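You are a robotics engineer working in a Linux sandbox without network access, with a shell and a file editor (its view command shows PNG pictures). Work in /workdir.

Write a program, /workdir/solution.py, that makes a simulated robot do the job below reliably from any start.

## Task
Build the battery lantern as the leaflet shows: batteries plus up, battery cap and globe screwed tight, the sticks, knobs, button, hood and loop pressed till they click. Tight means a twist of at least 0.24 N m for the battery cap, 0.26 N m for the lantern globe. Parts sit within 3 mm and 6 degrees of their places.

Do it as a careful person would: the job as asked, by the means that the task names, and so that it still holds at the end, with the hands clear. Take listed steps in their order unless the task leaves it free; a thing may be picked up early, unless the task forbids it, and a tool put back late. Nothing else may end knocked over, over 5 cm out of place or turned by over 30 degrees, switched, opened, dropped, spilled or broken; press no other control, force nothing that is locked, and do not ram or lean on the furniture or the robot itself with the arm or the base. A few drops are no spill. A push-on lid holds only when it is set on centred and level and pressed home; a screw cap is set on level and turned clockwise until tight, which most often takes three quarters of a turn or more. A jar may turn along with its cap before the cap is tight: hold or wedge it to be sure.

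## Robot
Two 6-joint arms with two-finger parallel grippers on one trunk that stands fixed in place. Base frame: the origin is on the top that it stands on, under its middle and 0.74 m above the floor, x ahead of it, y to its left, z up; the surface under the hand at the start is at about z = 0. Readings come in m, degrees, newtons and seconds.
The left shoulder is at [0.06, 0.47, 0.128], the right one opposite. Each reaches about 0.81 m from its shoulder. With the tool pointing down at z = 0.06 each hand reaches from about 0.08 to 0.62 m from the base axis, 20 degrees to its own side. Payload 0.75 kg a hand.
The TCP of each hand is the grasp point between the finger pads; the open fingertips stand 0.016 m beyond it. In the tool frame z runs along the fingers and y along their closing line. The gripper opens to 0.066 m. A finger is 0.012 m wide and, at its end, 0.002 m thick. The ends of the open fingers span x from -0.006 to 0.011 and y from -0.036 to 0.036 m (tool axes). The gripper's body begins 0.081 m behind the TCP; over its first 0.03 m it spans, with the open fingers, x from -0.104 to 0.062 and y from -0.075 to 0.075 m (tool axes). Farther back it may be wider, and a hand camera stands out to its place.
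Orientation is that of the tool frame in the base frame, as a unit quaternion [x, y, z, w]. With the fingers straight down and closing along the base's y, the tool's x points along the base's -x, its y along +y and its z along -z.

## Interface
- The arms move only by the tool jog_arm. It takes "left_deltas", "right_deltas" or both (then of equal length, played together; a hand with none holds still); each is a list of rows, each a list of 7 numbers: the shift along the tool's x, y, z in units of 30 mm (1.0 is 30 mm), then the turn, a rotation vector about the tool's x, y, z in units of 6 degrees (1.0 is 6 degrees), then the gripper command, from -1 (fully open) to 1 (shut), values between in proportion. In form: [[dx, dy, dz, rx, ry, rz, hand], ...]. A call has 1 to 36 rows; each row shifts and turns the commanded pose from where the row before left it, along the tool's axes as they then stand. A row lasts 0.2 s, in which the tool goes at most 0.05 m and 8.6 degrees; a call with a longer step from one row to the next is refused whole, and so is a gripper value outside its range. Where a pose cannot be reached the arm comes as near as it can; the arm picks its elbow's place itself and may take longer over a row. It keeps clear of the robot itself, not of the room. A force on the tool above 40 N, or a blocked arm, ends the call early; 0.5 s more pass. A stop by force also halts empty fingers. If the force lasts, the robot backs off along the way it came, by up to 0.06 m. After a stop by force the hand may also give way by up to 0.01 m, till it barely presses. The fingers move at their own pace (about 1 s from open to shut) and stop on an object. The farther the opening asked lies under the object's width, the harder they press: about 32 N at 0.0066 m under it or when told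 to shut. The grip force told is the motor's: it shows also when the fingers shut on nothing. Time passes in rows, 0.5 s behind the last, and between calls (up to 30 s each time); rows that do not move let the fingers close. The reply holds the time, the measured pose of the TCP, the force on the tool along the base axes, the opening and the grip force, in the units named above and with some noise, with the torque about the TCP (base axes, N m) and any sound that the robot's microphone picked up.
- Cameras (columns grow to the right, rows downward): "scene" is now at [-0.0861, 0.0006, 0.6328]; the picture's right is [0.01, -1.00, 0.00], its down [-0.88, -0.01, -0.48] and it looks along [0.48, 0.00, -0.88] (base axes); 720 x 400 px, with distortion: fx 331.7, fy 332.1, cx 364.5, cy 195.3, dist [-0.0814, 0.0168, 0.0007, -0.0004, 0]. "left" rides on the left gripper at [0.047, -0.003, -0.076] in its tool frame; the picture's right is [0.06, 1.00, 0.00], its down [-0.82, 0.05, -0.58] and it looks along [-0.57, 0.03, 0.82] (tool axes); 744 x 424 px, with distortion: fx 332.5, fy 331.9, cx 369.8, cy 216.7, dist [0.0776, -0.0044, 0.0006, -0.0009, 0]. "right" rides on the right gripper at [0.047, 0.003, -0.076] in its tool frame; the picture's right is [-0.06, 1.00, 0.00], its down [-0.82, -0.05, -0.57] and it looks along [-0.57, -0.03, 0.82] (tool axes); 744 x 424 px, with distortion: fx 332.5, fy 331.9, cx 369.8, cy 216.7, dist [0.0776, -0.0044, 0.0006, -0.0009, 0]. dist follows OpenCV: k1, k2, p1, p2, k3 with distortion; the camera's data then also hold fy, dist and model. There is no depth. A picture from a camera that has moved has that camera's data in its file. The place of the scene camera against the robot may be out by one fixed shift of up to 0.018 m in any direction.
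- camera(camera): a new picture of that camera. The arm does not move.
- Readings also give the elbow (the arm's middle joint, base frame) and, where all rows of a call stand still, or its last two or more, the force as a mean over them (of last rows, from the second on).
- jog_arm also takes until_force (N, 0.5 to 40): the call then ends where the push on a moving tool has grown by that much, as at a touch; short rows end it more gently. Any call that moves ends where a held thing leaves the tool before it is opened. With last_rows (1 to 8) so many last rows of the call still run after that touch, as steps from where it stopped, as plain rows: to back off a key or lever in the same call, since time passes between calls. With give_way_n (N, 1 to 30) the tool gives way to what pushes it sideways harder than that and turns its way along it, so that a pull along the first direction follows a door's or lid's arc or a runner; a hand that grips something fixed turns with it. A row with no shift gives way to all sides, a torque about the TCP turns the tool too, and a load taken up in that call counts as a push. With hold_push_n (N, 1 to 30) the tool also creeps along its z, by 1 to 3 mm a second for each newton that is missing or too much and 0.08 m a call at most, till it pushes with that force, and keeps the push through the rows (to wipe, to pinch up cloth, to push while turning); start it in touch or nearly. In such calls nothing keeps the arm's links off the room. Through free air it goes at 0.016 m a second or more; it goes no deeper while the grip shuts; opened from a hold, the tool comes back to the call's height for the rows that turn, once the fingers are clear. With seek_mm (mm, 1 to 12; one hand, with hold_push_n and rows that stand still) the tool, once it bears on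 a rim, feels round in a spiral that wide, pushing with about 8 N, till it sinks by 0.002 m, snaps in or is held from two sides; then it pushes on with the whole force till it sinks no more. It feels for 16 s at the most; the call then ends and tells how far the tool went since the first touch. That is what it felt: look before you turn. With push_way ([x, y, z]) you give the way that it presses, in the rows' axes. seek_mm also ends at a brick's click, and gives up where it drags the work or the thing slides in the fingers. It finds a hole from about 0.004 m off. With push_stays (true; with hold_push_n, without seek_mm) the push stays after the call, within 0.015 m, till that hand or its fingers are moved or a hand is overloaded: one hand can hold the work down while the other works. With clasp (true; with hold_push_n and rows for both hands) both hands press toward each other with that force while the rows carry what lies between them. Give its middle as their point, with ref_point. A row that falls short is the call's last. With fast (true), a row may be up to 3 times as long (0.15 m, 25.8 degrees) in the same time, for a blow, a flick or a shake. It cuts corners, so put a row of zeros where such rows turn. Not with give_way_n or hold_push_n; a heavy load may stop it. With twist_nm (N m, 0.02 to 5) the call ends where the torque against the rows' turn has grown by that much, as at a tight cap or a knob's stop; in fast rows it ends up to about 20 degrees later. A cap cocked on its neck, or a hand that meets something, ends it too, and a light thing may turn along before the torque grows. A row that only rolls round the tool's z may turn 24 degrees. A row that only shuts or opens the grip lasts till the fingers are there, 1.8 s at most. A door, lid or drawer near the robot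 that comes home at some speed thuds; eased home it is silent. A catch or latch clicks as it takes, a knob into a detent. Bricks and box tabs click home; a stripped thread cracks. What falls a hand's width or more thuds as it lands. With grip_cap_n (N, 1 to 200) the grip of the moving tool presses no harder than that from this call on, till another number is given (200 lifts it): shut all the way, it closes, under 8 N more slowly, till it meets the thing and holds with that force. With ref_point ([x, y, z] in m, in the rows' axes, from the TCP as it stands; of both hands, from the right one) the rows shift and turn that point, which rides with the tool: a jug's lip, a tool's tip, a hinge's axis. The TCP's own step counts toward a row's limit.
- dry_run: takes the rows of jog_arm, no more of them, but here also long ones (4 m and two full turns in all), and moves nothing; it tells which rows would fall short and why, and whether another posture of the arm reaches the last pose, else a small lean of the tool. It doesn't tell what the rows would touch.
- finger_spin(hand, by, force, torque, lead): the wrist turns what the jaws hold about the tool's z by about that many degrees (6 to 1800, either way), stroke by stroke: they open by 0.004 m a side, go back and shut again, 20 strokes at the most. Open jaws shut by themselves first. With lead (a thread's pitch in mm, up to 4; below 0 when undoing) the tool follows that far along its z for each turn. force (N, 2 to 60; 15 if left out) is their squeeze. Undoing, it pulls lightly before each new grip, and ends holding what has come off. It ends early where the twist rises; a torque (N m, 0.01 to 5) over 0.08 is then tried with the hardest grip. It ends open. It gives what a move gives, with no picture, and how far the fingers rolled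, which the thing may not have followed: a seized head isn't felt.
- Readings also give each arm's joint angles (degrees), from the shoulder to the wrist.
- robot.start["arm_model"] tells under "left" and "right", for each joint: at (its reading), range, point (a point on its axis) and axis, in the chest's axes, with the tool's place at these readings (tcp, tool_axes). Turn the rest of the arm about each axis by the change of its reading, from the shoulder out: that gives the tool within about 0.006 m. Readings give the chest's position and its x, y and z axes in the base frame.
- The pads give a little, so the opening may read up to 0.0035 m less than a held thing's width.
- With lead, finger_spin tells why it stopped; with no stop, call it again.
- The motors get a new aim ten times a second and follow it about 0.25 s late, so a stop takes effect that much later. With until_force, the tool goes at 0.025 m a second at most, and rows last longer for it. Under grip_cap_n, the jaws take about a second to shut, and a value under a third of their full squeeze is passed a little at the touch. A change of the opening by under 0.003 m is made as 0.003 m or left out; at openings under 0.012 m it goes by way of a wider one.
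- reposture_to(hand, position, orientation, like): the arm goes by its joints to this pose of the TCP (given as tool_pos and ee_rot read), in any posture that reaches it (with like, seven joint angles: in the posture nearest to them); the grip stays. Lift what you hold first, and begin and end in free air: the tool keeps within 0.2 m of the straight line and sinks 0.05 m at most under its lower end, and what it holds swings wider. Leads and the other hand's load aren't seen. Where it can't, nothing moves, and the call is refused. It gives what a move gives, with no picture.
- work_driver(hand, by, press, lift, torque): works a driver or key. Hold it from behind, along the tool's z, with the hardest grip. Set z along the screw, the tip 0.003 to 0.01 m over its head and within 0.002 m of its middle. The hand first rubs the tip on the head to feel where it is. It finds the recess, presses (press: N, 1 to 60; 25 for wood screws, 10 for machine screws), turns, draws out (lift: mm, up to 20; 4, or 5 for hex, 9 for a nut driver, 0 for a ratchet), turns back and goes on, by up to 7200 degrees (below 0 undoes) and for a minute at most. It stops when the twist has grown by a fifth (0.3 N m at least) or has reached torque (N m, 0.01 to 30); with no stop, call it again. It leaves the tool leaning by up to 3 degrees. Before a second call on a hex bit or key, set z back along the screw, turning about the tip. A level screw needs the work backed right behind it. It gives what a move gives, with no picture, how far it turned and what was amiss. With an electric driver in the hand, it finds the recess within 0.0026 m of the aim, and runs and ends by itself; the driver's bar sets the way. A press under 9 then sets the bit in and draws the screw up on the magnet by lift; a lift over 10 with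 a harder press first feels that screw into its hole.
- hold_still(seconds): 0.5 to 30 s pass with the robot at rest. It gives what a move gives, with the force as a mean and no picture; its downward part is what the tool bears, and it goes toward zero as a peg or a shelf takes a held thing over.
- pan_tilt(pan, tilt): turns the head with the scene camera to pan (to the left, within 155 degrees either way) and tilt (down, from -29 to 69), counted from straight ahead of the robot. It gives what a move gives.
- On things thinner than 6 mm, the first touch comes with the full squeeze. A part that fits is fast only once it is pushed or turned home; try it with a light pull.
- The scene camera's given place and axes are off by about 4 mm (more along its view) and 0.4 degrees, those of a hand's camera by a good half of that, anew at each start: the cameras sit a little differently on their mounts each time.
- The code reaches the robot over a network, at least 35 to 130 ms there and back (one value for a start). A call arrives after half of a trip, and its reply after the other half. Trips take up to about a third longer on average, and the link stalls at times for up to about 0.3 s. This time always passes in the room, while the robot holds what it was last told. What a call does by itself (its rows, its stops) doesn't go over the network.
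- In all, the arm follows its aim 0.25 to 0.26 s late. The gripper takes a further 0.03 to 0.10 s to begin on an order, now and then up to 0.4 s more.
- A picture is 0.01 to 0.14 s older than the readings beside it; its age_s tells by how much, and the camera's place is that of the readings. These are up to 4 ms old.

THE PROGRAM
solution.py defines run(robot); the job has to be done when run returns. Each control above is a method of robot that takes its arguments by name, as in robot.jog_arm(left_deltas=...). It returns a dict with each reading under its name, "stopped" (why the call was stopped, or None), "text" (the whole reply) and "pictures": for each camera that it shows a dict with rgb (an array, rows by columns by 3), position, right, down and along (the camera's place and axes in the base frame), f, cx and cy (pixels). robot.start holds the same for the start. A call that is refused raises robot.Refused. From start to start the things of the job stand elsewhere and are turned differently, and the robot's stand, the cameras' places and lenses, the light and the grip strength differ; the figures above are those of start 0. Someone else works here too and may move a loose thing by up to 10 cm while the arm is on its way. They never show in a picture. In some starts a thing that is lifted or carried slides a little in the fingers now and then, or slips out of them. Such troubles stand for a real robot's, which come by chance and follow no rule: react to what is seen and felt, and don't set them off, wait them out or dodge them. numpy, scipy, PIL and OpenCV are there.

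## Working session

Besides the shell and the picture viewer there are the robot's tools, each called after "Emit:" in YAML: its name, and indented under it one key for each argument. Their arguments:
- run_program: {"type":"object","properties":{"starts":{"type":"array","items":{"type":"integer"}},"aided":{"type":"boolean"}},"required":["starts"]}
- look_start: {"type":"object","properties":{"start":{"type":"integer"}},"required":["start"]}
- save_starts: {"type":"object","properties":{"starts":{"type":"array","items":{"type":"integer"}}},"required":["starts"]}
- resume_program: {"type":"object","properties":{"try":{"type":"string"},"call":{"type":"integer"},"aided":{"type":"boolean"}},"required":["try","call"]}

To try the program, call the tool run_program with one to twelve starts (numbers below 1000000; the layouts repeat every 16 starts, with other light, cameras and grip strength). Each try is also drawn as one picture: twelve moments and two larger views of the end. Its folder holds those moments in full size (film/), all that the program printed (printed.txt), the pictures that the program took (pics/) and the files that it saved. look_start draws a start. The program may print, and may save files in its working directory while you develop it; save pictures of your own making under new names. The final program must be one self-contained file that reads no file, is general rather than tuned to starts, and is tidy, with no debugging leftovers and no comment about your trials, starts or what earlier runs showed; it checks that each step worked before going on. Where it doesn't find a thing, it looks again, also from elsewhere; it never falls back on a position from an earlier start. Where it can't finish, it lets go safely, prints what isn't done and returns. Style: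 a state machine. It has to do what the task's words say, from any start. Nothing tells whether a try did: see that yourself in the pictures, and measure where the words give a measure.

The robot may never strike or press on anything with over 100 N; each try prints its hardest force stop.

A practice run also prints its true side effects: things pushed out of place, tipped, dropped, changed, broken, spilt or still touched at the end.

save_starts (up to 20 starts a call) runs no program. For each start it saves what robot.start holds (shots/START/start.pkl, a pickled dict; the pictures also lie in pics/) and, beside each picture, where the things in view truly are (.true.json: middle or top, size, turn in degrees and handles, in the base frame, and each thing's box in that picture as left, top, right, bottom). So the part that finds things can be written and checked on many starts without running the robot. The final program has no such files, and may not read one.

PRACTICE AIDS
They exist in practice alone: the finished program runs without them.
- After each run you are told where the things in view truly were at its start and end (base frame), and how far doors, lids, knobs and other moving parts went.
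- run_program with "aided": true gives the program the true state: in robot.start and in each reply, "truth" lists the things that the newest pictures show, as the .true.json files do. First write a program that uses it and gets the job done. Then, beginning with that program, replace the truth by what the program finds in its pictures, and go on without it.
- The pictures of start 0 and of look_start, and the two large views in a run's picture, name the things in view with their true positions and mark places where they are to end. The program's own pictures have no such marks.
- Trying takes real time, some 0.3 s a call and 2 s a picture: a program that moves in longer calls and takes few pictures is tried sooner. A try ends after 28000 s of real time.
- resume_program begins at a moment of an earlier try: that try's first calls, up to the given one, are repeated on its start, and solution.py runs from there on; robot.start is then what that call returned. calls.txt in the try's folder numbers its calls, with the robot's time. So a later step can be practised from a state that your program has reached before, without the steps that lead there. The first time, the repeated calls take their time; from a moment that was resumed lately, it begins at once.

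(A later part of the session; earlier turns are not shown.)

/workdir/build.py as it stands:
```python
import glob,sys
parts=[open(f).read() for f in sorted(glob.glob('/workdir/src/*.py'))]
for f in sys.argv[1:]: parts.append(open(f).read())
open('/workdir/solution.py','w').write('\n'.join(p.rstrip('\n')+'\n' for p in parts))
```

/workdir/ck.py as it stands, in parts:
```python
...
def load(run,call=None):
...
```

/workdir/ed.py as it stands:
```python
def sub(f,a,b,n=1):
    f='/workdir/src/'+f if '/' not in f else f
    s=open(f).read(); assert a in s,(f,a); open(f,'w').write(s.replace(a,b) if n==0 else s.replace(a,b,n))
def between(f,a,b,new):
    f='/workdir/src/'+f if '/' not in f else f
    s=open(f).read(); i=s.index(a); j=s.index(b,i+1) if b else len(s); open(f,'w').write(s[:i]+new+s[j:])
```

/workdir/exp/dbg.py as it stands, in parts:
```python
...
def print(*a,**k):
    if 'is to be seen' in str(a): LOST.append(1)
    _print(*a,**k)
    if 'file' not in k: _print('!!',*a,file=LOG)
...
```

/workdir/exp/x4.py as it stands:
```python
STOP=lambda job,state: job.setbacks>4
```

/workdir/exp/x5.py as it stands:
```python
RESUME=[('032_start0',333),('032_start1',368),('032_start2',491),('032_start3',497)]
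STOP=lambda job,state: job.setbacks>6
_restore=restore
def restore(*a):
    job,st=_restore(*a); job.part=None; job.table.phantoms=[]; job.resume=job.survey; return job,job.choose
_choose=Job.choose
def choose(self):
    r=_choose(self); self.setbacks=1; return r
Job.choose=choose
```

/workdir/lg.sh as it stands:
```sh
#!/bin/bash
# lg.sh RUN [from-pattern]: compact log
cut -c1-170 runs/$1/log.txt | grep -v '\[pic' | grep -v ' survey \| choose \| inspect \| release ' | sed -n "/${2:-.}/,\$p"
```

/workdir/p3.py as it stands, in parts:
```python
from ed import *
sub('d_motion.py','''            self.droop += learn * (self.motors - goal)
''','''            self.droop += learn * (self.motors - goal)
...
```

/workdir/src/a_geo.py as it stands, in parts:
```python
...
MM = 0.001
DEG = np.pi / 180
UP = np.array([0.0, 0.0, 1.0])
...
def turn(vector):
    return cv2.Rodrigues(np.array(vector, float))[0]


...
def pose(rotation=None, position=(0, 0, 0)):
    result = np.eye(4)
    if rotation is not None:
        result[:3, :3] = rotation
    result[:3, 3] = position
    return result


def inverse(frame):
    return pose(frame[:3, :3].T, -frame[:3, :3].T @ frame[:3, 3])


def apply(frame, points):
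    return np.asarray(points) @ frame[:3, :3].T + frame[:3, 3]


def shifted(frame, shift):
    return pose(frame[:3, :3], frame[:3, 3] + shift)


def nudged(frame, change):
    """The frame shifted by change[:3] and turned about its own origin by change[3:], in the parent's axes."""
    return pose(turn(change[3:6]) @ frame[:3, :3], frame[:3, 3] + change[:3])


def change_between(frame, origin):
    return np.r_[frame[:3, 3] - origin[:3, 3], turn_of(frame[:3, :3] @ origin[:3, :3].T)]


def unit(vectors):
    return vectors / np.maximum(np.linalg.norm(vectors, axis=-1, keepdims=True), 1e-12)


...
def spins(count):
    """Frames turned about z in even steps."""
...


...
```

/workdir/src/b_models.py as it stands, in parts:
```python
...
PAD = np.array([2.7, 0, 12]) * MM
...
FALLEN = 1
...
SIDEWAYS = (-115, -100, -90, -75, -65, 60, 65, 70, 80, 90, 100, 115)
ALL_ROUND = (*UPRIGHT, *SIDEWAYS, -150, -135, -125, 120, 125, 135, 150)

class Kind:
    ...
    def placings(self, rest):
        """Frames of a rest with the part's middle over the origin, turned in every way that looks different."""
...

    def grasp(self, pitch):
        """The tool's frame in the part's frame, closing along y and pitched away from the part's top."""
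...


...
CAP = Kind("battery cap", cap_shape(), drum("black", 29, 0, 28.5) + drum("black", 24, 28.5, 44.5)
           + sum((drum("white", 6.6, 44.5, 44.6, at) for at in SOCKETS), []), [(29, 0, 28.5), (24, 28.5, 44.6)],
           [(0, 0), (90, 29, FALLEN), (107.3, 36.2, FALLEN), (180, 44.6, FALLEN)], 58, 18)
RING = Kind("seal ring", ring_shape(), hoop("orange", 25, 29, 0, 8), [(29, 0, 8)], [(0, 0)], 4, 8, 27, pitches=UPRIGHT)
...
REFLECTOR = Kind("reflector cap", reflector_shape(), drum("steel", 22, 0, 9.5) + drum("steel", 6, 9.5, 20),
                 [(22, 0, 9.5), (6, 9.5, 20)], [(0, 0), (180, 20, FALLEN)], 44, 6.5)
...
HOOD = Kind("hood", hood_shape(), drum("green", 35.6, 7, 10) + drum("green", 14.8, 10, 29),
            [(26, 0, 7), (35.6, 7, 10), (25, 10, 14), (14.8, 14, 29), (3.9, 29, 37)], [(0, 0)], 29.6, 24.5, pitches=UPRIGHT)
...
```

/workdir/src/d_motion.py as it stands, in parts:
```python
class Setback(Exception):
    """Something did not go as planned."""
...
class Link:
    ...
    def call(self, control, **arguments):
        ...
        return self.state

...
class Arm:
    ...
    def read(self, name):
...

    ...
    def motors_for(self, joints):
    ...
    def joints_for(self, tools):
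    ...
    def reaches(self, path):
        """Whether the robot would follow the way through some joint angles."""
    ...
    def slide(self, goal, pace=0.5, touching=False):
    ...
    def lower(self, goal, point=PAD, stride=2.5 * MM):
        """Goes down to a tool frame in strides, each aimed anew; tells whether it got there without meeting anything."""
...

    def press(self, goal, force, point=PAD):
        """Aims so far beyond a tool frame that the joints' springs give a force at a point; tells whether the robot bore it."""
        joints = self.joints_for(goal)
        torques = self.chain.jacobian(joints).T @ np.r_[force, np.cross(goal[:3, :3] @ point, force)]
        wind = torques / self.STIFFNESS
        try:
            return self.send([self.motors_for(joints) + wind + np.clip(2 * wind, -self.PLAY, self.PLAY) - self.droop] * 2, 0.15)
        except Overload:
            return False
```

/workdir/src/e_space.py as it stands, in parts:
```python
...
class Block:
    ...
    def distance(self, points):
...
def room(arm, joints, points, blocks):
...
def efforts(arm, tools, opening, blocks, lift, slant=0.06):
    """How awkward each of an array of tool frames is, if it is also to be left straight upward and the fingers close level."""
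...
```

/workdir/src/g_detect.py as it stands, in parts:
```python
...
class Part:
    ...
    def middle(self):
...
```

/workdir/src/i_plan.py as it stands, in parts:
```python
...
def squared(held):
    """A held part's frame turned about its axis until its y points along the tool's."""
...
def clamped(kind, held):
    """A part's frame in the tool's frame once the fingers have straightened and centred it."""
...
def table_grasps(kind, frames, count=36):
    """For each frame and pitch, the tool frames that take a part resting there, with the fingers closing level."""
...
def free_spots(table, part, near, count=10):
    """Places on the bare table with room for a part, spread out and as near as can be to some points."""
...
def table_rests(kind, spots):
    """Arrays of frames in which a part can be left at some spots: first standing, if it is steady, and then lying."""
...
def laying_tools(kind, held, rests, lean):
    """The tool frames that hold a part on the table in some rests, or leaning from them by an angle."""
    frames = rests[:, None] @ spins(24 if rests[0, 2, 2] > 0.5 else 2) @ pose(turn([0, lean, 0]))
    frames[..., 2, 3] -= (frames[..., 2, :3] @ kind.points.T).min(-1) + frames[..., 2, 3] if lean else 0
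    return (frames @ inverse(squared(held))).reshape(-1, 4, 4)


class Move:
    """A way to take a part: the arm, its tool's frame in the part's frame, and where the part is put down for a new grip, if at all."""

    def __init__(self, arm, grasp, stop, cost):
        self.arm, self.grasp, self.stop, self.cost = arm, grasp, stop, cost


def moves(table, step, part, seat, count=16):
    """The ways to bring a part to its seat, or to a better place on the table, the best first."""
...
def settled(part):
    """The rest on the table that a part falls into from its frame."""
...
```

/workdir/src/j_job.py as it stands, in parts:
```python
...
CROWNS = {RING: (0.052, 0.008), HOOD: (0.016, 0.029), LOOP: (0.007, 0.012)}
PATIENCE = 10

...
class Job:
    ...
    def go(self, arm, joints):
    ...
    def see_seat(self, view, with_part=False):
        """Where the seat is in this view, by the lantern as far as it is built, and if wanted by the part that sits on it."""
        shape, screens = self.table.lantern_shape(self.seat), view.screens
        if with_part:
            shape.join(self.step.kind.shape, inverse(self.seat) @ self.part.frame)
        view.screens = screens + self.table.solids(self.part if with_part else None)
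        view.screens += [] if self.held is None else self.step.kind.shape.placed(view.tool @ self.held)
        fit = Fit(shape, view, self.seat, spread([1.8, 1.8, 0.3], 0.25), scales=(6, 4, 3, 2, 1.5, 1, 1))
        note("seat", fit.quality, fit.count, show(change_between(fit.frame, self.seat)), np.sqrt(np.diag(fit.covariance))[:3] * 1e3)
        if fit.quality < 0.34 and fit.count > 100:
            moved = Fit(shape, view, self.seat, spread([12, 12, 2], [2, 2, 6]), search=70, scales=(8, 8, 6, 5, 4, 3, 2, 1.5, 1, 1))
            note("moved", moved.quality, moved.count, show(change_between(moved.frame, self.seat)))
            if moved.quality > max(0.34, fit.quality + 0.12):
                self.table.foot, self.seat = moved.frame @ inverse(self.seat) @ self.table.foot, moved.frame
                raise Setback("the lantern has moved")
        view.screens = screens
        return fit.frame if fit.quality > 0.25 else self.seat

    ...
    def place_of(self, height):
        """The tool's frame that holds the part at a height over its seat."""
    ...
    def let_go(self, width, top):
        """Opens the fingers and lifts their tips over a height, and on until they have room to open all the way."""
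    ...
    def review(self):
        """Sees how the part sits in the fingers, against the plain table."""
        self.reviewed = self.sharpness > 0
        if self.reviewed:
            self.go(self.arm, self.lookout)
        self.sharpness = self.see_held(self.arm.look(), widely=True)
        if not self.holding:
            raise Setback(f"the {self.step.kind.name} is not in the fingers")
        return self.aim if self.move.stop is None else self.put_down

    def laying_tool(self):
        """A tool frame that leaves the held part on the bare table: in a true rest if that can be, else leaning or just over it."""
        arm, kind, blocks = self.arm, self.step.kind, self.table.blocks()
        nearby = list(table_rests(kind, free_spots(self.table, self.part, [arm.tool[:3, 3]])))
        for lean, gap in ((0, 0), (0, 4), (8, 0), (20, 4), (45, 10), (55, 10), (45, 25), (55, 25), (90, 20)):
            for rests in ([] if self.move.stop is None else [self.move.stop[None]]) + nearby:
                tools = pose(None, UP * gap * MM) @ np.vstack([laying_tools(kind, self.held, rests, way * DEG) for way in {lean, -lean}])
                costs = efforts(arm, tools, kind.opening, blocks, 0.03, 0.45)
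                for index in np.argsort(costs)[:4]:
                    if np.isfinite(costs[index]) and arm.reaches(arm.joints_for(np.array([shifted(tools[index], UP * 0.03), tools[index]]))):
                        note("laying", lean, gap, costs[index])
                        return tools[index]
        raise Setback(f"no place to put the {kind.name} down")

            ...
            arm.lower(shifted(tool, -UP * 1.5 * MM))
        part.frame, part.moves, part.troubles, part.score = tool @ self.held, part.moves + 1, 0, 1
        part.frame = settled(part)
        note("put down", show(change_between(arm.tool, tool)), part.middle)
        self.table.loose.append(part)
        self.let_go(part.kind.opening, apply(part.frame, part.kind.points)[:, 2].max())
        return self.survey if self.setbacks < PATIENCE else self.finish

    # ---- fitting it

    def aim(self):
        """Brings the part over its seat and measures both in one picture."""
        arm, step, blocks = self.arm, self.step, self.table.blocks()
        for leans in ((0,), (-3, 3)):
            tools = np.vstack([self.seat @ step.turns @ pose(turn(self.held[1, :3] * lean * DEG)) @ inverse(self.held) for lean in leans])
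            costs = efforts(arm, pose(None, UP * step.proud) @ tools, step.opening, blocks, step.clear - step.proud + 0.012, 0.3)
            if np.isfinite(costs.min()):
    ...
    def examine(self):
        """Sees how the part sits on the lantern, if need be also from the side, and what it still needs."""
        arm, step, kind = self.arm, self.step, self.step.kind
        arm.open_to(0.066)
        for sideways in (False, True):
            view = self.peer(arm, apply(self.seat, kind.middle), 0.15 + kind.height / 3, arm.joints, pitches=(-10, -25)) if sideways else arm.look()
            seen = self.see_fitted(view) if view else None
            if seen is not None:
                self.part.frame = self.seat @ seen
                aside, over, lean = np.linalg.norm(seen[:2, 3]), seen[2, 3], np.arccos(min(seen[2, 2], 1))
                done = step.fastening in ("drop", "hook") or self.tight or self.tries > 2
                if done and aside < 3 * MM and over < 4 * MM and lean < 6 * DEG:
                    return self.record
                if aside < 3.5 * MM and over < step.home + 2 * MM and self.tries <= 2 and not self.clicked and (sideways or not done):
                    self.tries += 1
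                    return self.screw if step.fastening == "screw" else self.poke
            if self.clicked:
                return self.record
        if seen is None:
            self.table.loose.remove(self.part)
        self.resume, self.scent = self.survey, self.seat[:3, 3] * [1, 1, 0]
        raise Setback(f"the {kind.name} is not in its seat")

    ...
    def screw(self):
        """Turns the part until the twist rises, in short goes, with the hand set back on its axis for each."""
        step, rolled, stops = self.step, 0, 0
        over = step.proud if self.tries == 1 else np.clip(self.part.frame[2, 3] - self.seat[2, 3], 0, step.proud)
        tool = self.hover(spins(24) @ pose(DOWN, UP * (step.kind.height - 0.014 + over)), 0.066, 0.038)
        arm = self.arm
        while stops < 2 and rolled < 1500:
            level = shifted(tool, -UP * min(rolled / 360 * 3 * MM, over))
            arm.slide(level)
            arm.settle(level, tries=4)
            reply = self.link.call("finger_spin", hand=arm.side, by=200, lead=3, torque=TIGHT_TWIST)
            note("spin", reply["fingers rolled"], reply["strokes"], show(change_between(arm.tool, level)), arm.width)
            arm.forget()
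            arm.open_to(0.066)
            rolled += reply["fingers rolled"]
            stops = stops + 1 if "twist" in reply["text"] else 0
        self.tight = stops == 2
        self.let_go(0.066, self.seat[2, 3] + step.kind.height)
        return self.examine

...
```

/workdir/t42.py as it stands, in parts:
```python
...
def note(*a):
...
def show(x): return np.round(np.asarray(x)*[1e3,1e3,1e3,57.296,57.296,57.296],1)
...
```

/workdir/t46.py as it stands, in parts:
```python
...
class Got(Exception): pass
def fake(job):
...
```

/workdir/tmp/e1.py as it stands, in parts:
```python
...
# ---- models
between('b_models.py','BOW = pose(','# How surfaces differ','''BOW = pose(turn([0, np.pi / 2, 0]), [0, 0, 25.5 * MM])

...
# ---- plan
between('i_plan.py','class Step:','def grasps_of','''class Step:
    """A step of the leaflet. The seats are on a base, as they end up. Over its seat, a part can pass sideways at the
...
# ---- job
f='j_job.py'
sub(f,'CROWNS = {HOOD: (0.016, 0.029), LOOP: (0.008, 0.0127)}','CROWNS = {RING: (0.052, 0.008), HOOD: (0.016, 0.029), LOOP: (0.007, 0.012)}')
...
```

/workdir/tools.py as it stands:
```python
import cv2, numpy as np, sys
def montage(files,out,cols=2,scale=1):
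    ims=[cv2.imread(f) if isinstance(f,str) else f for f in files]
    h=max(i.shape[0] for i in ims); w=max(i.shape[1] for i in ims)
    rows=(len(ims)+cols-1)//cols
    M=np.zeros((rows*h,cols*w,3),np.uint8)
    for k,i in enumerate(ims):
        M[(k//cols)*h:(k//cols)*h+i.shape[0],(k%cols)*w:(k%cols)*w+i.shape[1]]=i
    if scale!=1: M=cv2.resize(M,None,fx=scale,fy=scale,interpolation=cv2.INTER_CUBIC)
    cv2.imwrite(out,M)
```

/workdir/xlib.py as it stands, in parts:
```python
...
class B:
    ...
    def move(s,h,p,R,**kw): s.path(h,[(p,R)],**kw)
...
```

```bash
cd /workdir && ./lg.sh 033_start0 "^852 " | grep -E "confirm|other|plan |laying|put down" | grep -v "t=" | cut -c1-130 | head -60; echo; ./lg.sh 033_start0 "^2094 " | grep -v "      v " | cut -c1-130 | head -120
```

```text
   >> 853 dry_run left hand would fall short: row 8, 9, 10 (row 8: the arm would meet the other arm; short by 0.07 m and 6.0 degre
   >> 854 dry_run left hand would fall short: row 9, 10, 11 (row 9: the arm would meet the other arm; short by 0.074 m and 5.0 deg
   >> 855 dry_run left hand would fall short: row 8 (row 8: the arm would meet the other arm; short by 0.009 m and 1.0 degrees; an
   plan right pitch -135.0 cost 18.96 at [ 0.24 -0.22  0.02] False [ 0.06 -0.11  0.03]
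   laying 0 0 3.77
   put down [ 0.4  0.9  0.7  0.1 -0.3  0.4] [ 0.08 -0.1   0.03]
   confirm 0.21 298 1.0
   other 0.25 98 -0.29
   other 0.56 127 -1.0
   confirm 0.21 270 1.0
   other 0.27 170 -0.0286
   other 0.92 85 -1.0
   >> 888 dry_run right hand would fall short: row 8 (row 8: the arm would meet the other arm; short by 0.016 m and 2.0 degrees; a
   >> 889 dry_run right hand would fall short: row 8 (row 8: the arm would meet the other arm; short by 0.014 m and 2.0 degrees; a
   >> 890 dry_run right hand would fall short: row 8 (row 8: the arm would meet the other arm; short by 0.019 m and 3.0 degrees; a
   >> 891 dry_run right hand would fall short: row 8 (row 8: the arm would meet the other arm; short by 0.013 m and 3.0 degrees; a
   >> 892 dry_run right hand would fall short: row 6, 7, 8, 9 (row 6: the arm would meet the other arm; short by 0.009 m and 1.0 d
   >> 893 dry_run right hand would fall short: row 8, 9 (row 8: the arm would meet the other arm; short by 0.022 m and 3.0 degrees
   >> 894 dry_run right hand would fall short: row 7, 8, 9 (row 7: the arm would meet the other arm; short by 0.111 m and 17.0 deg
   plan right pitch -135.0 cost 28.02 at [ 0.12 -0.06  0.02] False [ 0.06 -0.11  0.03]
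   laying 0 0 3.8
   put down [ 0.4  1.2  0.7  0.2 -0.2 -0.1] [ 0.08 -0.1   0.03]
   confirm 0.24 300 1.0
   other 0.36 324 0.0025
   other 0.45 123 -0.0213
   confirm 0.21 290 1.0
   other 0.23 324 -0.3
   other 0.92 126 -1.0
   plan right pitch 135.0 cost 42.98 at [ 0.12 -0.08  0.02] False [ 0.06 -0.11  0.03]
   laying 0 0 3.3
   put down [ 0.3  0.5  0.   0.3 -0.  -0.3] [ 0.08 -0.1   0.03]
   confirm 0.23 326 1.0
   other 0.36 322 -0.0017
   other 0.44 81 -0.0048
   confirm 0.22 287 1.0
   other 0.27 101 -0.003
   other 0.88 125 -1.0
   plan right pitch 135.0 cost 63.97 at [ 0.13 -0.08  0.02] False [ 0.06 -0.11  0.03]
   laying 0 0 3.35
   put down [-0.8  2.4 -0.   0.5  0.3 -0.1] [ 0.08 -0.1   0.03]
   confirm 0.21 275 1.0
   other 0.29 262 -0.0059
   other 0.46 126 -1.0
   confirm 0.25 265 1.0
   other 0.24 115 -0.29
   other 0.9 136 -1.0
   plan right pitch 135.0 cost 90.99 at [ 0.13 -0.08  0.02] False [ 0.06 -0.11  0.03]
   laying 0 0 3.33
   put down [ 0.9  0.7 -0.   0.1 -0.4  0.2] [ 0.08 -0.1   0.03]
   confirm 0.19 276 1.0
   other 0.34 318 0.0068
   other 0.53 124 -1.0
   confirm 0.21 269 1.0
   other 0.27 164 -0.31
   other 0.93 135 -1.0
   plan right pitch 135.0 cost 123.96 at [ 0.13 -0.08  0.02] False [ 0.06 -0.11  0.03]
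   laying 0 0 3.37
   put down [-0.2  0.8  0.1  0.  -0.1  0.2] [ 0.08 -0.1   0.03]
   confirm 0.19 293 1.0
   other 0.25 101 -0.29

2094 t=5030 cpu=2020 record led stick
   confirm 0.44 99 1.0
   other 0.77 89 -1.0
   other 0.77 89 -1.0
2099 t=5040 cpu=2024 plan reflector cap
   plan left pitch 120.0 cost 73.52 at [ 0.31 -0.2   0.01] False [0.12 0.   0.  ]
2101 t=5047 cpu=2026 take reflector cap
   rebased [ 0.51  0.08  1.06  2.5  -0.41 -2.24]
   hover 0.58 107 [ 0.2 -0.   3.1  0.   0.   0.1] [ 314.86 -199.85   20.88]
   at grasp [ 1.4 -0.3  2.1 -0.3 -0.3 -0. ] [-0.19  0.44 -0.63 -1.18  0.3   1.15]
   width 0.0427
2117 t=5075 cpu=2028 review reflector cap
   held 0.52 58 [-0.3 -0.1  0.3  0.4 -0.2  0.4] 0.0427
2118 t=5075 cpu=2029 put_down reflector cap
   laying 90 20 1.5
   put down [-0.  -1.  -2.5 -0.  -0.   0. ] [0.12 0.   0.01]
   confirm 0.35 100 1.0
   other 0.65 90 -1.0
   other 0.65 90 -1.0
   confirm 0.42 100 1.0
   other 0.76 84 -0.99
   other 0.76 84 -0.99
2135 t=5108 cpu=2036 plan reflector cap
!! Setback in plan: no way to take the reflector cap
2135 t=5108 cpu=2038 recover reflector cap
   confirm 0.45 97 -0.99
   other 0.63 96 -1.0
   other 0.63 96 -1.0
   confirm 0.85 81 -0.99
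   other 0.88 70 -1.0
   other 0.77 70 -1.0
2145 t=5133 cpu=2045 plan reflector cap
!! Setback in plan: no way to take the reflector cap
2145 t=5133 cpu=2047 recover reflector cap
   confirm 0.33 103 1.0
   other 0.57 96 -1.0
   other 0.7 103 1.0
2153 t=5151 cpu=2052 plan reflector cap
   >> 2154 dry_run right hand would fall short: row 7, 8 (row 7: the arm would meet the other arm; short by 0.045 m and 0.0 degree
   >> 2155 dry_run right hand would fall short: row 8, 9, 10 (row 8: the arm would meet the other arm; short by 0.017 m and 4.0 de
   >> 2156 dry_run right hand would fall short: row 7, 8, 9 (row 7: the arm would meet the other arm; short by 0.021 m and 0.0 deg
   >> 2157 dry_run right hand would fall short: row 7, 8, 9 (row 7: the arm would meet the other arm; short by 0.05 m and 1.0 degr
   >> 2158 dry_run right hand would fall short: row 8, 9, 10 (row 8: the arm would meet the other arm; short by 0.006 m and 1.0 de
   plan left pitch -20.0 cost 3.4 at [0.07 0.01 0.02] False None
2159 t=5151 cpu=2053 take reflector cap
   hover 0.61 102 [-0.8  0.3  0.1  0.1 -0.1  8.2] [69.55  8.07  9.97]
   at grasp [ 0.2  0.3 -0.7 -0.  -0.   0. ] [-0.28  0.75  1.17  0.97 -0.48 -0.52]
   width 0.043
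2169 t=5168 cpu=2053 review reflector cap
   held 0.22 93 [ 0.3  0.   0.2 -0.3  2.2 -1.3] 0.0427
2170 t=5168 cpu=2054 aim reflector cap
   held 0.18 92 [-1.  -0.1  0.4 -0.2 -2.2 -0.4] 0.0427
   seat 0.31 231 [ 1.4 -1.1  0.2 -0.1 -0.2  0.2] [0.22 0.24 0.26]
   moved 0.55 218 [-1.7  2.2  2.9 -1.3 -2.5 -0.4]
!! Setback in aim: the lantern has moved
2174 t=5177 cpu=2056 recover reflector cap
2175 t=5180 cpu=2056 put_down reflector cap
   laying 0 4 1.5
   put down [ 1.2 -1.1  9.2 -0.3 -0.5  0.1] [0.42 0.08 0.01]
   confirm 0.43 102 1.0
   other 0.64 94 -0.99
   other 0.62 94 -0.99
   confirm 0.56 91 1.0
   other 0.95 70 -1.0
   other 0.95 70 -1.0
2190 t=5209 cpu=2063 plan reflector cap
   plan left pitch 120.0 cost 83.4 at [0.41 0.09 0.01] False [0.12 0.   0.  ]
2191 t=5209 cpu=2065 take reflector cap
   hover 0.55 108 [-0.9  0.8 -0.7  0.  -0.1  0.1] [411.5   88.2   20.07]
   at grasp [ 0.5 -1.6 -0.2 -0.2  0.1 -0.4] [ 0.06  0.45  1.27  0.9   0.22 -0.52]
   width 0.0427
2202 t=5231 cpu=2066 review reflector cap
   held 0.81 58 [-0.1 -0.   1.6  0.2  0.4  0.4] 0.0427
2203 t=5231 cpu=2066 put_down reflector cap
   laying 90 20 1.47
   put down [ 0.2 -0.2 -2.5 -0.2 -0.1 -0.1] [0.12 0.   0.01]
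   confirm 0.41 101 1.0
   other 0.62 91 -1.0
   other 0.6 91 -1.0
   confirm 0.44 100 1.0
   other 0.7 82 -0.98
   other 0.66 91 -1.0
2219 t=5263 cpu=2074 plan reflector cap
!! Setback in plan: no way to take the reflector cap
2219 t=5263 cpu=2075 recover reflector cap
   confirm 0.65 97 -0.98
   other 0.68 96 -1.0
   other 0.68 96 -1.0
2226 t=5282 cpu=2081 plan reflector cap
!! Setback in plan: no way to take the reflector cap
2226 t=5282 cpu=2082 recover reflector cap
   confirm 0.67 96 -0.98
   other 0.7 95 -1.0
   other 0.7 95 -1.0
2234 t=5300 cpu=2087 plan reflector cap
!! Setback in plan: no way to take the reflector cap
2234 t=5300 cpu=2089 recover reflector cap
```

```bash
cd /workdir && cat ed.py && for k in "black knob" "red button" "white knob" battery "battery cap" "seal ring" "led stick" "reflector cap" globe hood "carry loop"; do echo -n "$k: "; cat runs/031_*/log.txt | awk -v K="$k" '/^[0-9]+ t=/{st=$4; n=$5; if($6!="")n=n" "$6} /^   held/{if(st=="review"&&n==K)print $2}' | sort -n | awk '{a[NR]=$1} END{print NR, a[1],a[2],a[3],a[int(NR/2)],a[NR]}'; done; sed -n 1,75p src/a_geo.py | grep -n "^def \|^[A-Z]* =" ; grep -n "merit\|def plain\|def lying" -A2 src/a_geo.py src/g_detect.py | head -30
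```

```text
def sub(f,a,b,n=1):
    f='/workdir/src/'+f if '/' not in f else f
    s=open(f).read(); assert a in s,(f,a); open(f,'w').write(s.replace(a,b) if n==0 else s.replace(a,b,n))
def between(f,a,b,new):
    f='/workdir/src/'+f if '/' not in f else f
    s=open(f).read(); i=s.index(a); j=s.index(b,i+1) if b else len(s); open(f,'w').write(s[:i]+new+s[j:])
black knob: 13 0.79 0.85 0.86 0.87 0.94
red button: 14 0.65 0.74 0.83 0.86 0.95
white knob: 13 0.6 0.61 0.67 0.74 0.97
battery: 50 0.5 0.75 0.77 0.9 0.99
battery cap: 11 0.61 0.61 0.62 0.65 0.71
seal ring: 15 0.83 0.89 0.9 0.9 0.95
led stick: 46 0.63 0.67 0.69 0.84 1.0
reflector cap: 11 0.76 0.79 0.79 0.82 0.92
globe: 14 0.24 0.26 0.31 0.36 0.68
hood: 12 0.58 0.63 0.64 0.69 0.75
carry loop: 11 0.33 0.41 0.45 0.87 0.93
16:MM = 0.001
17:DEG = np.pi / 180
18:UP = np.array([0.0, 0.0, 1.0])
23:def turn(vector):
27:def turn_of(matrix):
31:def pose(rotation=None, position=(0, 0, 0)):
39:def inverse(frame):
43:def apply(frame, points):
47:def shifted(frame, shift):
51:def nudged(frame, change):
56:def change_between(frame, origin):
60:def unit(vectors):
64:def swing(source, target):
70:def follower(old, new):
75:def spins(count):
src/a_geo.py:340:    def merit(self):
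src/a_geo.py-341-        """The quality, marked down where few edges were in view."""
src/a_geo.py-342-        return self.quality * min(self.count / 40, 1)
--
src/g_detect.py:16:    def lying(self):
src/g_detect.py-17-        return abs(self.frame[2, 2]) < 0.7
src/g_detect.py-18-
--
src/g_detect.py:20:    def plain(self):
src/g_detect.py-21-        """Whether the part rests in one of the ways that a chart can tell."""
src/g_detect.py-22-        return any(doubt < FALLEN and abs(rest[2, 2] - self.frame[2, 2]) < 0.15 for rest, doubt in self.kind.rests)
```

```bash
cd /workdir && mkdir -p bak/s33 && cp src/* bak/s33/ && cat > tmp/p.py <<'EOF'
from ed import *
sub('b_models.py','-150, -135, -125, 120, 125, 135, 150)','-165, -150, -135, -125, 120, 125, 135, 150, 165)')
sub('b_models.py','[(0, 0), (90, 29, FALLEN), (107.3, 36.2, FALLEN), (180, 44.6, FALLEN)]','[(0, 0), (107.3, 36.2, FALLEN), (180, 44.6, FALLEN)]')
sub('d_motion.py','''    def press(self, goal''','''    def squeeze(self, most):
        self.link.call("jog_arm", **{f"{self.side}_deltas": [[0] * 6 + [self.grip]] * 3}, grip_cap_n=most)

    def press(self, goal''')
sub('i_plan.py','''    frames = rests[:, None] @ spins(24 if rests[0, 2, 2] > 0.5 else 2)''','''    frames = rests[:, None] @ spins(24 if abs(rests[0, 2, 2]) > 0.5 else 2)''')
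sub('i_plan.py','''class Move:''','''def lean_of(frame):
    return np.arccos(np.clip(frame[2, 2], -1, 1))


def rolled(kind, held, tool, lean):
    """The tool's frame once its part has rolled over its lowest edge to a lesser lean, turning between the pads."""
    frame, pads = tool @ held, apply(tool, PAD)
    edge = min(apply(frame, kind.points), key=lambda point: point[2])
    return shifted(tool, turn(unit(np.cross(frame[:3, 2], UP)) * (lean_of(frame) - lean)) @ (pads - edge) + edge - pads)


class Move:''')
between('j_job.py','    def laying_tool(self):','    # ---- fitting it','''    def layings(self):
        """Arrays of tool frames that leave the held part on the bare table, the better ways first, and whether it has to be
        rolled upright from there: in a true rest, leaning a little, on its edge, and at last as it is, where there is room."""
        kind, held, here = self.step.kind, self.held, self.arm.tool[:3, 3]
        spots = free_spots(self.table, self.part, [here])
        choices = ([] if self.move.stop is None else [self.move.stop[None]]) + list(table_rests(kind, spots))
        spots = free_spots(self.table, self.part, [self.arm.chain.shoulder + [0.26, -0.24 * np.sign(self.arm.chain.shoulder[1]), 0]])
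        roomy = [np.concatenate([pose(None, spot) @ rest[None] for spot in spots]) for rest, _ in kind.rests]
        edgewise = [(lean, 0, roomy[:1]) for lean in range(45, 90, 10) if kind in SQUAT]
        for lean, gap, options in [(0, 0, choices), (0, 4, choices), (8, 0, choices), (20, 4, choices), *edgewise,
                                   (0, 2, roomy), (20, 4, roomy), (45, 10, roomy), (90, 20, roomy)]:
            for rests in options:
                tools = np.vstack([laying_tools(kind, held, rests, way * DEG) for way in {lean, -lean}])
                note("laying", lean, gap)
                yield pose(None, UP * gap * MM) @ tools, lean > 20 and not gap

    def put_down(self):
        """Sets the held part on the table, for a new grip."""
        arm, kind, blocks = self.arm, self.step.kind, self.table.blocks()
        for tools, rolling in self.layings():
            ends = np.array([rolled(kind, squared(self.held), tool, STEADY_LEAN) for tool in tools]) if rolling else tools
            costs = efforts(arm, ends, kind.opening, blocks, 0.04, 0.45)
            for index in np.argsort(costs)[:4]:
                self.goal = tools[index]
                if np.isfinite(costs[index]) and arm.reaches(arm.joints_for(np.array([self.place_of(0.03), self.goal, ends[index]]))):
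                    self.go(arm, arm.joints_for(self.place_of(0.022)))
                    if arm.lower(self.place_of(5 * MM), stride=9 * MM):
                        arm.lower(self.place_of(-1.5 * MM))
                    self.part.frame = self.goal @ self.held
                    note("put down", costs[index], show(change_between(arm.tool, self.goal)), self.part.middle)
                    return self.roll_upright if rolling else self.leave
        raise Setback(f"no place to put the {kind.name} down")

    def roll_upright(self):
        """Rolls a part that has fallen on its head over its edge, holding it so lightly that it turns between the pads."""
        arm, kind, held = self.arm, self.step.kind, squared(self.held)
        tools = np.array([rolled(kind, held, self.goal, lean) for lean in np.linspace(lean_of(self.part.frame), STEADY_LEAN, 6)])
        try:
            arm.squeeze(8)
            for tool in tools:
                arm.slide(shifted(tool, -UP * 1.5 * MM), touching=True)
                note("rolling", show(change_between(arm.tool, tool)), arm.read("force"), arm.width)
        finally:
            arm.squeeze(200)
        self.part.frame = pose(None, apply(tools[-1], PAD) * [1, 1, 0])
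        return self.leave

    def leave(self):
        part = self.part
        part.frame, part.moves, part.troubles, part.score = settled(part), part.moves + 1, 0, 1
        self.table.loose.append(part)
        self.let_go(part.kind.opening, apply(part.frame, part.kind.points)[:, 2].max())
        self.setbacks += part.moves > 5
        return self.survey if self.setbacks < PATIENCE else self.finish

''')
sub('j_job.py','PATIENCE = 10','SQUAT = (CAP, REFLECTOR, HOOD)\nSTEADY_LEAN = 15 * DEG\nPATIENCE = 10')
sub('j_job.py','''            raise Setback(f"the {self.step.kind.name} is not in the fingers")
''','''            raise Setback(f"the {self.step.kind.name} is not in the fingers")
        if self.sharpness < self.step.kind.sharpness - 0.3 and self.move.stop is None:
            raise Setback(f"the {self.step.kind.name} does not sit in the fingers as it should")
''')
sub('j_job.py','''            if moved.quality > max(0.34, fit.quality + 0.12):
                self.table.foot, self.seat = moved.frame @ inverse(self.seat) @ self.table.foot, moved.frame
''','''            change = change_between(moved.frame, self.seat) * [1, 1, 0, 0, 0, 1]
            if moved.quality > max(0.34, fit.quality + 0.12) and np.linalg.norm(change * [1, 1, 1, 1, 1, 0.06]) > 5 * MM:
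                self.table.foot, self.seat = nudged(self.seat, change) @ inverse(self.seat) @ self.table.foot, nudged(self.seat, change)
''')
sub('j_job.py','''aside, over, lean = np.linalg.norm(seen[:2, 3]), seen[2, 3], np.arccos(min(seen[2, 2], 1))''','''aside, over, lean = np.linalg.norm(seen[:2, 3]), seen[2, 3], lean_of(seen)''')
sub('j_job.py','''        step, rolled, stops = self.step, 0, 0''','''        step, turned, stops = self.step, 0, 0''')
sub('j_job.py','while stops < 2 and rolled < 1500','while stops < 2 and turned < 1500')
sub('j_job.py','min(rolled / 360','min(turned / 360')
sub('j_job.py','rolled += reply','turned += reply')
EOF
PYTHONPATH=. python tmp/p.py && sed -n 51,58p src/a_geo.py && cat t46.py | head -30; grep -n "record led stick\|record battery$" runs/033_start0/log.txt | tail -5; grep -n "choose\|survey" runs/033_start0/log.txt | grep -E ":(84[5-9]|209[0-9]) "
```

```text
def nudged(frame, change):
    """The frame shifted by change[:3] and turned about its own origin by change[3:], in the parent's axes."""
    return pose(turn(change[3:6]) @ frame[:3, :3], frame[:3, 3] + change[:3])


def change_between(frame, origin):
    return np.r_[frame[:3, 3] - origin[:3, 3], turn_of(frame[:3, :3] @ origin[:3, :3].T)]

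# collect route problems from checkpoints
import lib,ck
from ck import *
class Got(Exception): pass
def fake(job):
    st=dict(job.link.state); job.link.state=st
    for a in job.arms:
        m=a.aim+a.droop; T=a.chain.forward(m)
        st[a.side+'_tool_pos']=T[:3,3]; st[a.side+'_ee_rot']=Rotation.from_matrix(T[:3,:3]).as_quat()
        st[a.side+'_width']=job.step.kind.width if job.held is not None and a is job.arm else 0.033*(1-a.grip)
        a.reaches=lambda p:True
def problem(run,call):
    job,V=load(run,call); fake(job)
    def rt(arm,goal,points,blocks,*a): raise Got((arm,goal,points,blocks))
    old=lib.route; lib.route=rt; lib.note=lambda *a:None; lib.show=lambda x:x
    try: getattr(job,job.state)()
    except Got as g: return job.state+' '+job.step.kind.name,g.args[0]
    except Exception as e: return None
    finally: lib.route=old
if __name__=='__main__':
    out=[]
    for r in sorted(glob.glob('runs/031_*')):
        r=r[5:]; CK,_=pickle.load(open(f'runs/{r}/ck.pkl','rb'))
        for c,b in CK.items():
            if pickle.loads(b)['state'] in('take','aim','put_down','survey'):
                p=problem(r,c)
                if p:
                    name,(arm,goal,points,blocks)=p
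                    out.append((r[-2:],c,name,arm.side,arm.joints,goal,points,[(b.back,b.radius,b.low,b.high,b.half) for b in blocks]))
    pickle.dump(out,open('tmp/routes.pkl','wb')); print(len(out))
529:804 t=1263 cpu=119 record battery
582:847 t=1329 cpu=131 record battery
1719:2010 t=4890 cpu=1987 record led stick
1762:2046 t=4945 cpu=2001 record led stick
1820:2094 t=5030 cpu=2020 record led stick
583:847 t=1329 cpu=131 choose battery
584:847 t=1329 cpu=131 survey battery cap
1821:2094 t=5030 cpu=2020 choose led stick
1822:2094 t=5030 cpu=2020 survey reflector cap
```

```bash
cd /workdir && cat > tmp/p.py <<'EOF'
from ed import *
sub('j_job.py','roomy = [np.concatenate([pose(None, spot) @ rest[None] for spot in spots]) for rest, _ in kind.rests]','roomy = [np.concatenate([pose(None, spot) @ kind.placings(rest) for spot in spots[:4]]) for rest, _ in kind.rests]')
EOF
PYTHONPATH=. python tmp/p.py; python build.py exp/dbg.py exp/x4.py; cat lib.py; cat > t54.py <<'EOF'
import lib,ck,time
from ck import *
from t46 import fake,Got
for call in (852,2099,2135,2190):
    job,V=load('033_start0',call); fake(job); lib.note=lambda *a:None
    t=time.time(); ms=lib.moves(job.table,job.step,job.part,job.seat)
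    print(call,job.part.middle.round(2),job.part.frame[2,2].round(2),[(m.arm.side[0],round(np.arctan2(m.grasp[2,0],-m.grasp[2,2])*57.3),round(m.cost)) for m in ms[:6]],round(time.time()-t,1))
    if not ms: continue
    m=ms[0]; job.move=m; job.arm=m.arm; job.held=lib.clamped(job.step.kind,lib.inverse(m.grasp)); job.table.loose.remove(job.part)
    T=job.part.frame@m.grasp; job.arm.aim=job.arm.motors_for(job.arm.joints_for(lib.shifted(T,[0,0,.035])))-job.arm.droop; fake(job)
    L=[]; lib.note=lambda *a:L.append(a); lib.show=lambda x:x
    def go(arm,j): raise Got(j)
    job.go=go; t=time.time()
    try: job.put_down()
    except Got as g: print('   ',L[-1],(job.goal@job.held)[:3,3].round(3),'tilt',round(np.arccos(-job.goal[2,2])*57.3),(g.args[0]*57.3).round(),round(time.time()-t,1))
EOF
python t54.py
```

```text
import glob,pickle,json,sys
for _f in sorted(glob.glob('/workdir/src/*.py')): exec(compile(open(_f).read(),_f,'exec'))
exec(open('/workdir/dev_vis.py').read())
from tools import montage
np.set_printoptions(suppress=True,precision=3,linewidth=170)
def toolT(s,h): return pose(Rotation.from_quat(s[h+'_ee_rot']).as_matrix(),s[h+'_tool_pos'])
852 [ 0.24 -0.22  0.02] -1.0 [('l', 115, 71), ('l', 115, 71), ('l', 115, 71), ('l', 115, 71), ('l', 115, 71), ('r', 115, 71)] 1.7
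    ('laying', 65, 0) [0.22  0.24  0.026] tilt 50 [-57.  27. 100.   2. 103.   3.] 1.0
2099 [ 0.31 -0.2   0.01] -1.0 [('l', 120, 74), ('l', 120, 74), ('l', 125, 74), ('r', 120, 74), ('r', 120, 74), ('r', 120, 74)] 2.2
    ('laying', 75, 0) [0.22  0.24  0.021] tilt 45 [-57.  26. 101.   2.  98.   3.] 0.4
2135 [0.07 0.01 0.01] -0.99 [] 1.8
2190 [0.41 0.09 0.01] -1.0 [('l', 120, 83), ('l', 120, 84), ('l', 125, 84), ('l', 125, 85), ('l', 125, 87), ('l', 135, 87)] 2.1
    ('laying', 75, 0) [0.22  0.24  0.021] tilt 45 [-57.  26. 101.   2.  98.   3.] 0.4
```

```bash
cd /workdir && cat > t55.py <<'EOF'
import lib,ck,time
from ck import *
from t46 import fake,Got
for call in (2135,2145,2219,2226):
    job,V=load('033_start0',call); fake(job); lib.note=lambda *a:None
    p=job.part; k=p.kind; bl=job.table.blocks(p)
    tools=lib.table_grasps(k,p.frame[None])[0]
    tk=np.array([lib.efforts(a,tools,k.opening,bl,0.05) for a in job.arms])
    print(call,p.middle,[(q.kind.name,q.middle.round(2)) for q in job.table.loose],job.table.clutter, tk.min())
    d=[(round(float(b.distance(p.middle)),3),b.radius,b.high) for b in bl]; print(sorted(d)[:3])
EOF
python t55.py
```

```text
2135 [0.07  0.013 0.006] [('globe', array([0.19, 0.02, 0.03])), ('carry loop', array([0.09, 0.31, 0.01])), ('hood', array([ 0.37, -0.14,  0.02])), ('reflector cap', array([0.07, 0.01, 0.01]))] [(array([0.344, 0.568, 0.   ]), 0.015331549569964409), (array([0.345, 0.529, 0.   ]), 0.01930938847362995), (array([0.344, 0.478, 0.   ]), 0.014966065995395184), (array([0.29 , 0.569, 0.   ]), 0.014864832162857056), (array([0.291, 0.523, 0.   ]), 0.015331549569964409), (array([0.291, 0.483, 0.   ]), 0.01730465143918991)] inf
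[(0.012, 0.06, 0.03), (0.035, 0.04, 0.7), (0.092, np.float64(0.0282), np.float64(0.088))]
2145 [0.07  0.011 0.005] [('globe', array([0.19, 0.02, 0.03])), ('carry loop', array([0.09, 0.31, 0.01])), ('hood', array([ 0.37, -0.14,  0.02])), ('reflector cap', array([0.07, 0.01, 0.01]))] [(array([0.343, 0.569, 0.   ]), 0.014864819124341011), (array([0.345, 0.529, 0.   ]), 0.01930938847362995), (array([0.344, 0.478, 0.   ]), 0.014966065995395184), (array([0.292, 0.576, 0.   ]), 0.02061828412115574), (array([0.291, 0.523, 0.   ]), 0.015331549569964409), (array([0.291, 0.479, 0.   ]), 0.015331543982028961)] inf
[(0.011, 0.06, 0.03), (0.035, 0.04, 0.7), (0.092, np.float64(0.0282), np.float64(0.088))]
2219 [0.078 0.025 0.007] [('globe', array([0.19, 0.02, 0.03])), ('carry loop', array([0.09, 0.31, 0.01])), ('hood', array([ 0.37, -0.14,  0.02])), ('reflector cap', array([0.08, 0.03, 0.01]))] [(array([0.344, 0.569, 0.   ]), 0.01575247384607792), (array([0.345, 0.529, 0.   ]), 0.01930938847362995), (array([0.344, 0.478, 0.   ]), 0.014966065995395184), (array([0.29 , 0.568, 0.   ]), 0.01441783644258976), (array([0.291, 0.522, 0.   ]), 0.01496607530862093), (array([0.29 , 0.483, 0.   ]), 0.016501231119036674)] inf
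[(0.022, 0.06, 0.03), (0.045, 0.04, 0.7), (0.086, np.float64(0.0282), np.float64(0.088))]
2226 [0.079 0.017 0.007] [('globe', array([0.19, 0.02, 0.03])), ('carry loop', array([0.09, 0.31, 0.01])), ('hood', array([ 0.37, -0.14,  0.02])), ('reflector cap', array([0.08, 0.02, 0.01]))] [(array([0.343, 0.569, 0.   ]), 0.014864819124341011), (array([0.346, 0.529, 0.   ]), 0.020100004971027374), (array([0.344, 0.479, 0.   ]), 0.015331543982028961), (array([0.29 , 0.568, 0.   ]), 0.01441783644258976), (array([0.291, 0.523, 0.   ]), 0.015331549569964409), (array([0.29 , 0.483, 0.   ]), 0.016501231119036674)] inf
[(0.021, 0.06, 0.03), (0.044, 0.04, 0.7), (0.083, np.float64(0.0282), np.float64(0.088))]
```

```bash
cd /workdir && cat > exp/x6.py <<'EOF'
RESUME=[('033_start0',847),('033_start0',2094)]
STOP=lambda job,state: job.setbacks>5 or state.__name__ in('screw','record')
EOF
python build.py exp/dbg.py exp/x5.py exp/x6.py; grep -E "^ *(847|2094) " runs/033_start0/calls.txt | cut -c1-100
```

```text
847 1329.3 s camera
2094 5030.0 s camera
```

Emit:
resume_program:
  try: "033_start0"
  call: 847

```text
start 0: the program ran to its end; ended at 2244 s after 465 calls; force stops 0; side effects: none; picture: runs/034_start0/film.png
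truly, at the start (base frame, m): battery middle [0.265, 0.136, 0.025], turned -92.0 degrees; battery middle [0.117, 0.061, 0.025], turned 13.0 degrees; battery middle [0.287, 0.203, 0.025], turned -106.0 degrees; seal ring middle [0.407, -0.18, 0.004], turned -34.0 degrees; reflector cap middle [0.273, -0.155, 0.01], turned -167.0 degrees; battery cap middle [0.121, -0.089, 0.023], turned -106.0 degrees; led stick middle [0.407, 0.268, 0.044], turned -90.0 degrees; led stick middle [0.407, 0.22, 0.044], turned -90.0 degrees; led stick middle [0.407, 0.172, 0.044], turned -90.0 degrees; lantern globe middle [0.189, 0.02, 0.028], turned -8.0 degrees; lantern hood middle [0.329, -0.369, 0.019], turned 7.0 degrees; carry loop middle [0.088, 0.31, 0.006], turned 2.0 degrees; black knob middle [0.153, 0.135, 0.008], turned 168.0 degrees; red button middle [0.344, 0.369, 0.008], turned -72.0 degrees; white knob middle [0.334, 0.102, 0.008], turned 27.0 degrees; lantern foot middle [0.315, -0.03, 0.03], turned -90.0 degrees
truly, at the end (base frame, m): seal ring middle [0.407, -0.18, 0.004], turned -34.0 degrees; reflector cap middle [0.311, -0.202, 0.01], turned 177.0 degrees; battery cap middle [0.332, -0.031, 0.075], turned -109.0 degrees; led stick middle [0.407, 0.268, 0.044], turned -90.0 degrees; led stick middle [0.407, 0.22, 0.044], turned -90.0 degrees; led stick middle [0.407, 0.172, 0.044], turned -90.0 degrees; lantern globe middle [0.189, 0.02, 0.028], turned -8.0 degrees; lantern hood middle [0.385, -0.148, 0.024], turned 6.0 degrees; carry loop middle [0.088, 0.31, 0.006], turned 2.0 degrees; black knob middle [0.276, -0.003, 0.028], turned -45.0 degrees; red button middle [0.276, -0.031, 0.028], turned -112.0 degrees; white knob middle [0.276, -0.059,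 0.028], turned 162.0 degrees; lantern foot middle [0.316, -0.031, 0.03], turned -90.0 degrees; lantern leaflet middle [0.573, 0.037, 0.133], turned -90.0 degrees; led driver middle [0.265, -0.725, 0.009], turned -78.0 degrees; brown kit box left side middle [0.253, -0.859, 0.002], turned to -0.0 degrees (shut 90.0, open 0.0)
truly, parts that move: brown kit box left side turns from 90 (shut) to 0 (open) degrees: -0 at the start, -0 to -0 on the way, -0 at the end
```

```bash
cd /workdir && ./lg.sh 034_start0 | grep -v "      v \|dry_run" | cut -c1-130 | head -70
```

```text
   resumed 033_start0 847 1329.3 1329.3
   confirm 0.24 319 1.0
   other 0.9 136 -1.0
   other 0.9 136 -1.0
852 t=1338 cpu=16 plan battery cap
   plan left pitch 115.0 cost 71.11 at [ 0.24 -0.22  0.02] False [0.12 0.   0.  ]
854 t=1354 cpu=17 take battery cap
   hover 0.96 114 [ 1.1 -0.3  0.9  0.1  0.1  0.4] [ 240.03 -221.93   46.02]
   at grasp [ 0.2  0.2 -1.3  0.3 -0.3 -0.2] [-0.48  1.44  1.14  1.31  0.13 -1.02]
   width 0.0569
868 t=1377 cpu=18 review battery cap
   held 0.59 93 [-0.1  0.1  0.6  0.1 -0.3 -0.2] 0.0569
869 t=1377 cpu=18 put_down battery cap
   laying 0 0
   laying 0 0
   laying 0 4
   laying 0 4
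   laying 8 0
   laying 8 0
   laying 20 4
   laying 20 4
   laying 45 0
   laying 55 0
   laying 65 0
   put down 4.93 [ 0.3 -0.3 -0.8 -0.2  0.1 -0.1] [0.21 0.26 0.04]
878 t=1395 cpu=20 roll_upright battery cap
   rolling [ 0.2 -0.1 -1.1 -0.2  0.1 -0.1] [-0.7  0.8  0.1] 0.0574
   rolling [ 0.8 -0.4 -1.4  0.   0.2 -0.1] [ 0.3  0.7 -0.2] 0.0574
   rolling [ 0.3  0.9 -0.8  0.2  0.3 -0.1] [-1.1  0.5 -0.5] 0.0574
   rolling [0.1 0.9 0.9 0.2 0.4 0. ] [-0.2  1.6  3.9] 0.0574
   rolling [-0.4  2.4  3.6  0.5  0.6  0.1] [-1.2  2.4  9. ] 0.0574
   rolling [0.1 1.1 4.  0.1 0.2 0. ] [0.8 0.1 9.1] 0.0574
886 t=1405 cpu=20 leave battery cap
   confirm 0.31 321 1.0
   other 0.82 158 -1.0
   other 0.82 158 -1.0
893 t=1416 cpu=39 plan battery cap
   plan left pitch 115.0 cost 71.53 at [0.21 0.28 0.02] False [0.12 0.   0.  ]
894 t=1416 cpu=40 take battery cap
   hover 0.86 112 [-0.9  1.   0.4  0.3 -0.1 -3.3] [204.62 284.65  45.2 ]
   at grasp [ 0.4  0.1 -0.3  0.1 -0.1  0.1] [-0.36  1.36  0.4   0.32  0.04 -0.49]
   width 0.0569
904 t=1450 cpu=41 review battery cap
   held 0.56 95 [-0.   0.1  0.6 -0.  -0.3 -0.1] 0.0569
905 t=1450 cpu=42 put_down battery cap
   laying 0 0
   laying 0 0
   laying 0 4
   laying 0 4
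   laying 8 0
   laying 8 0
   laying 20 4
   laying 20 4
   laying 45 0
   laying 55 0
   laying 65 0
   put down 5.01 [ 0.3 -0.9 -0.8 -0.5  0.  -0. ] [0.21 0.26 0.04]
911 t=1463 cpu=44 roll_upright battery cap
   rolling [-0.  -0.2 -1.  -0.1  0.1 -0. ] [-0.7  1.4 -0.8] 0.0571
   rolling [-0.1 -0.  -1.4  0.2  0.3 -0.2] [-0.4  1.3  0.6] 0.0571
   rolling [-0.4  0.4 -0.7  0.4  0.5 -0.2] [-0.2 -0.2  3.4] 0.0571
   rolling [-0.8  1.8  1.1  0.5  0.4 -0.2] [-1.   3.1  5.7] 0.0571
   rolling [-0.1  0.   2.7  0.4  0.3 -0.2] [ 0.1 -0.1  9.2] 0.0574
   rolling [ 0.9 -1.3  1.6 -0.1  0.1 -0.3] [-0.1 -1.   6.2] 0.0574
919 t=1473 cpu=44 leave battery cap
   confirm 0.29 320 1.0
   other 0.79 159 -1.0
   other 0.79 159 -1.0
926 t=1484 cpu=63 plan battery cap
   plan left pitch 115.0 cost 71.59 at [0.17 0.29 0.02] False [0.12 0.   0.  ]
```

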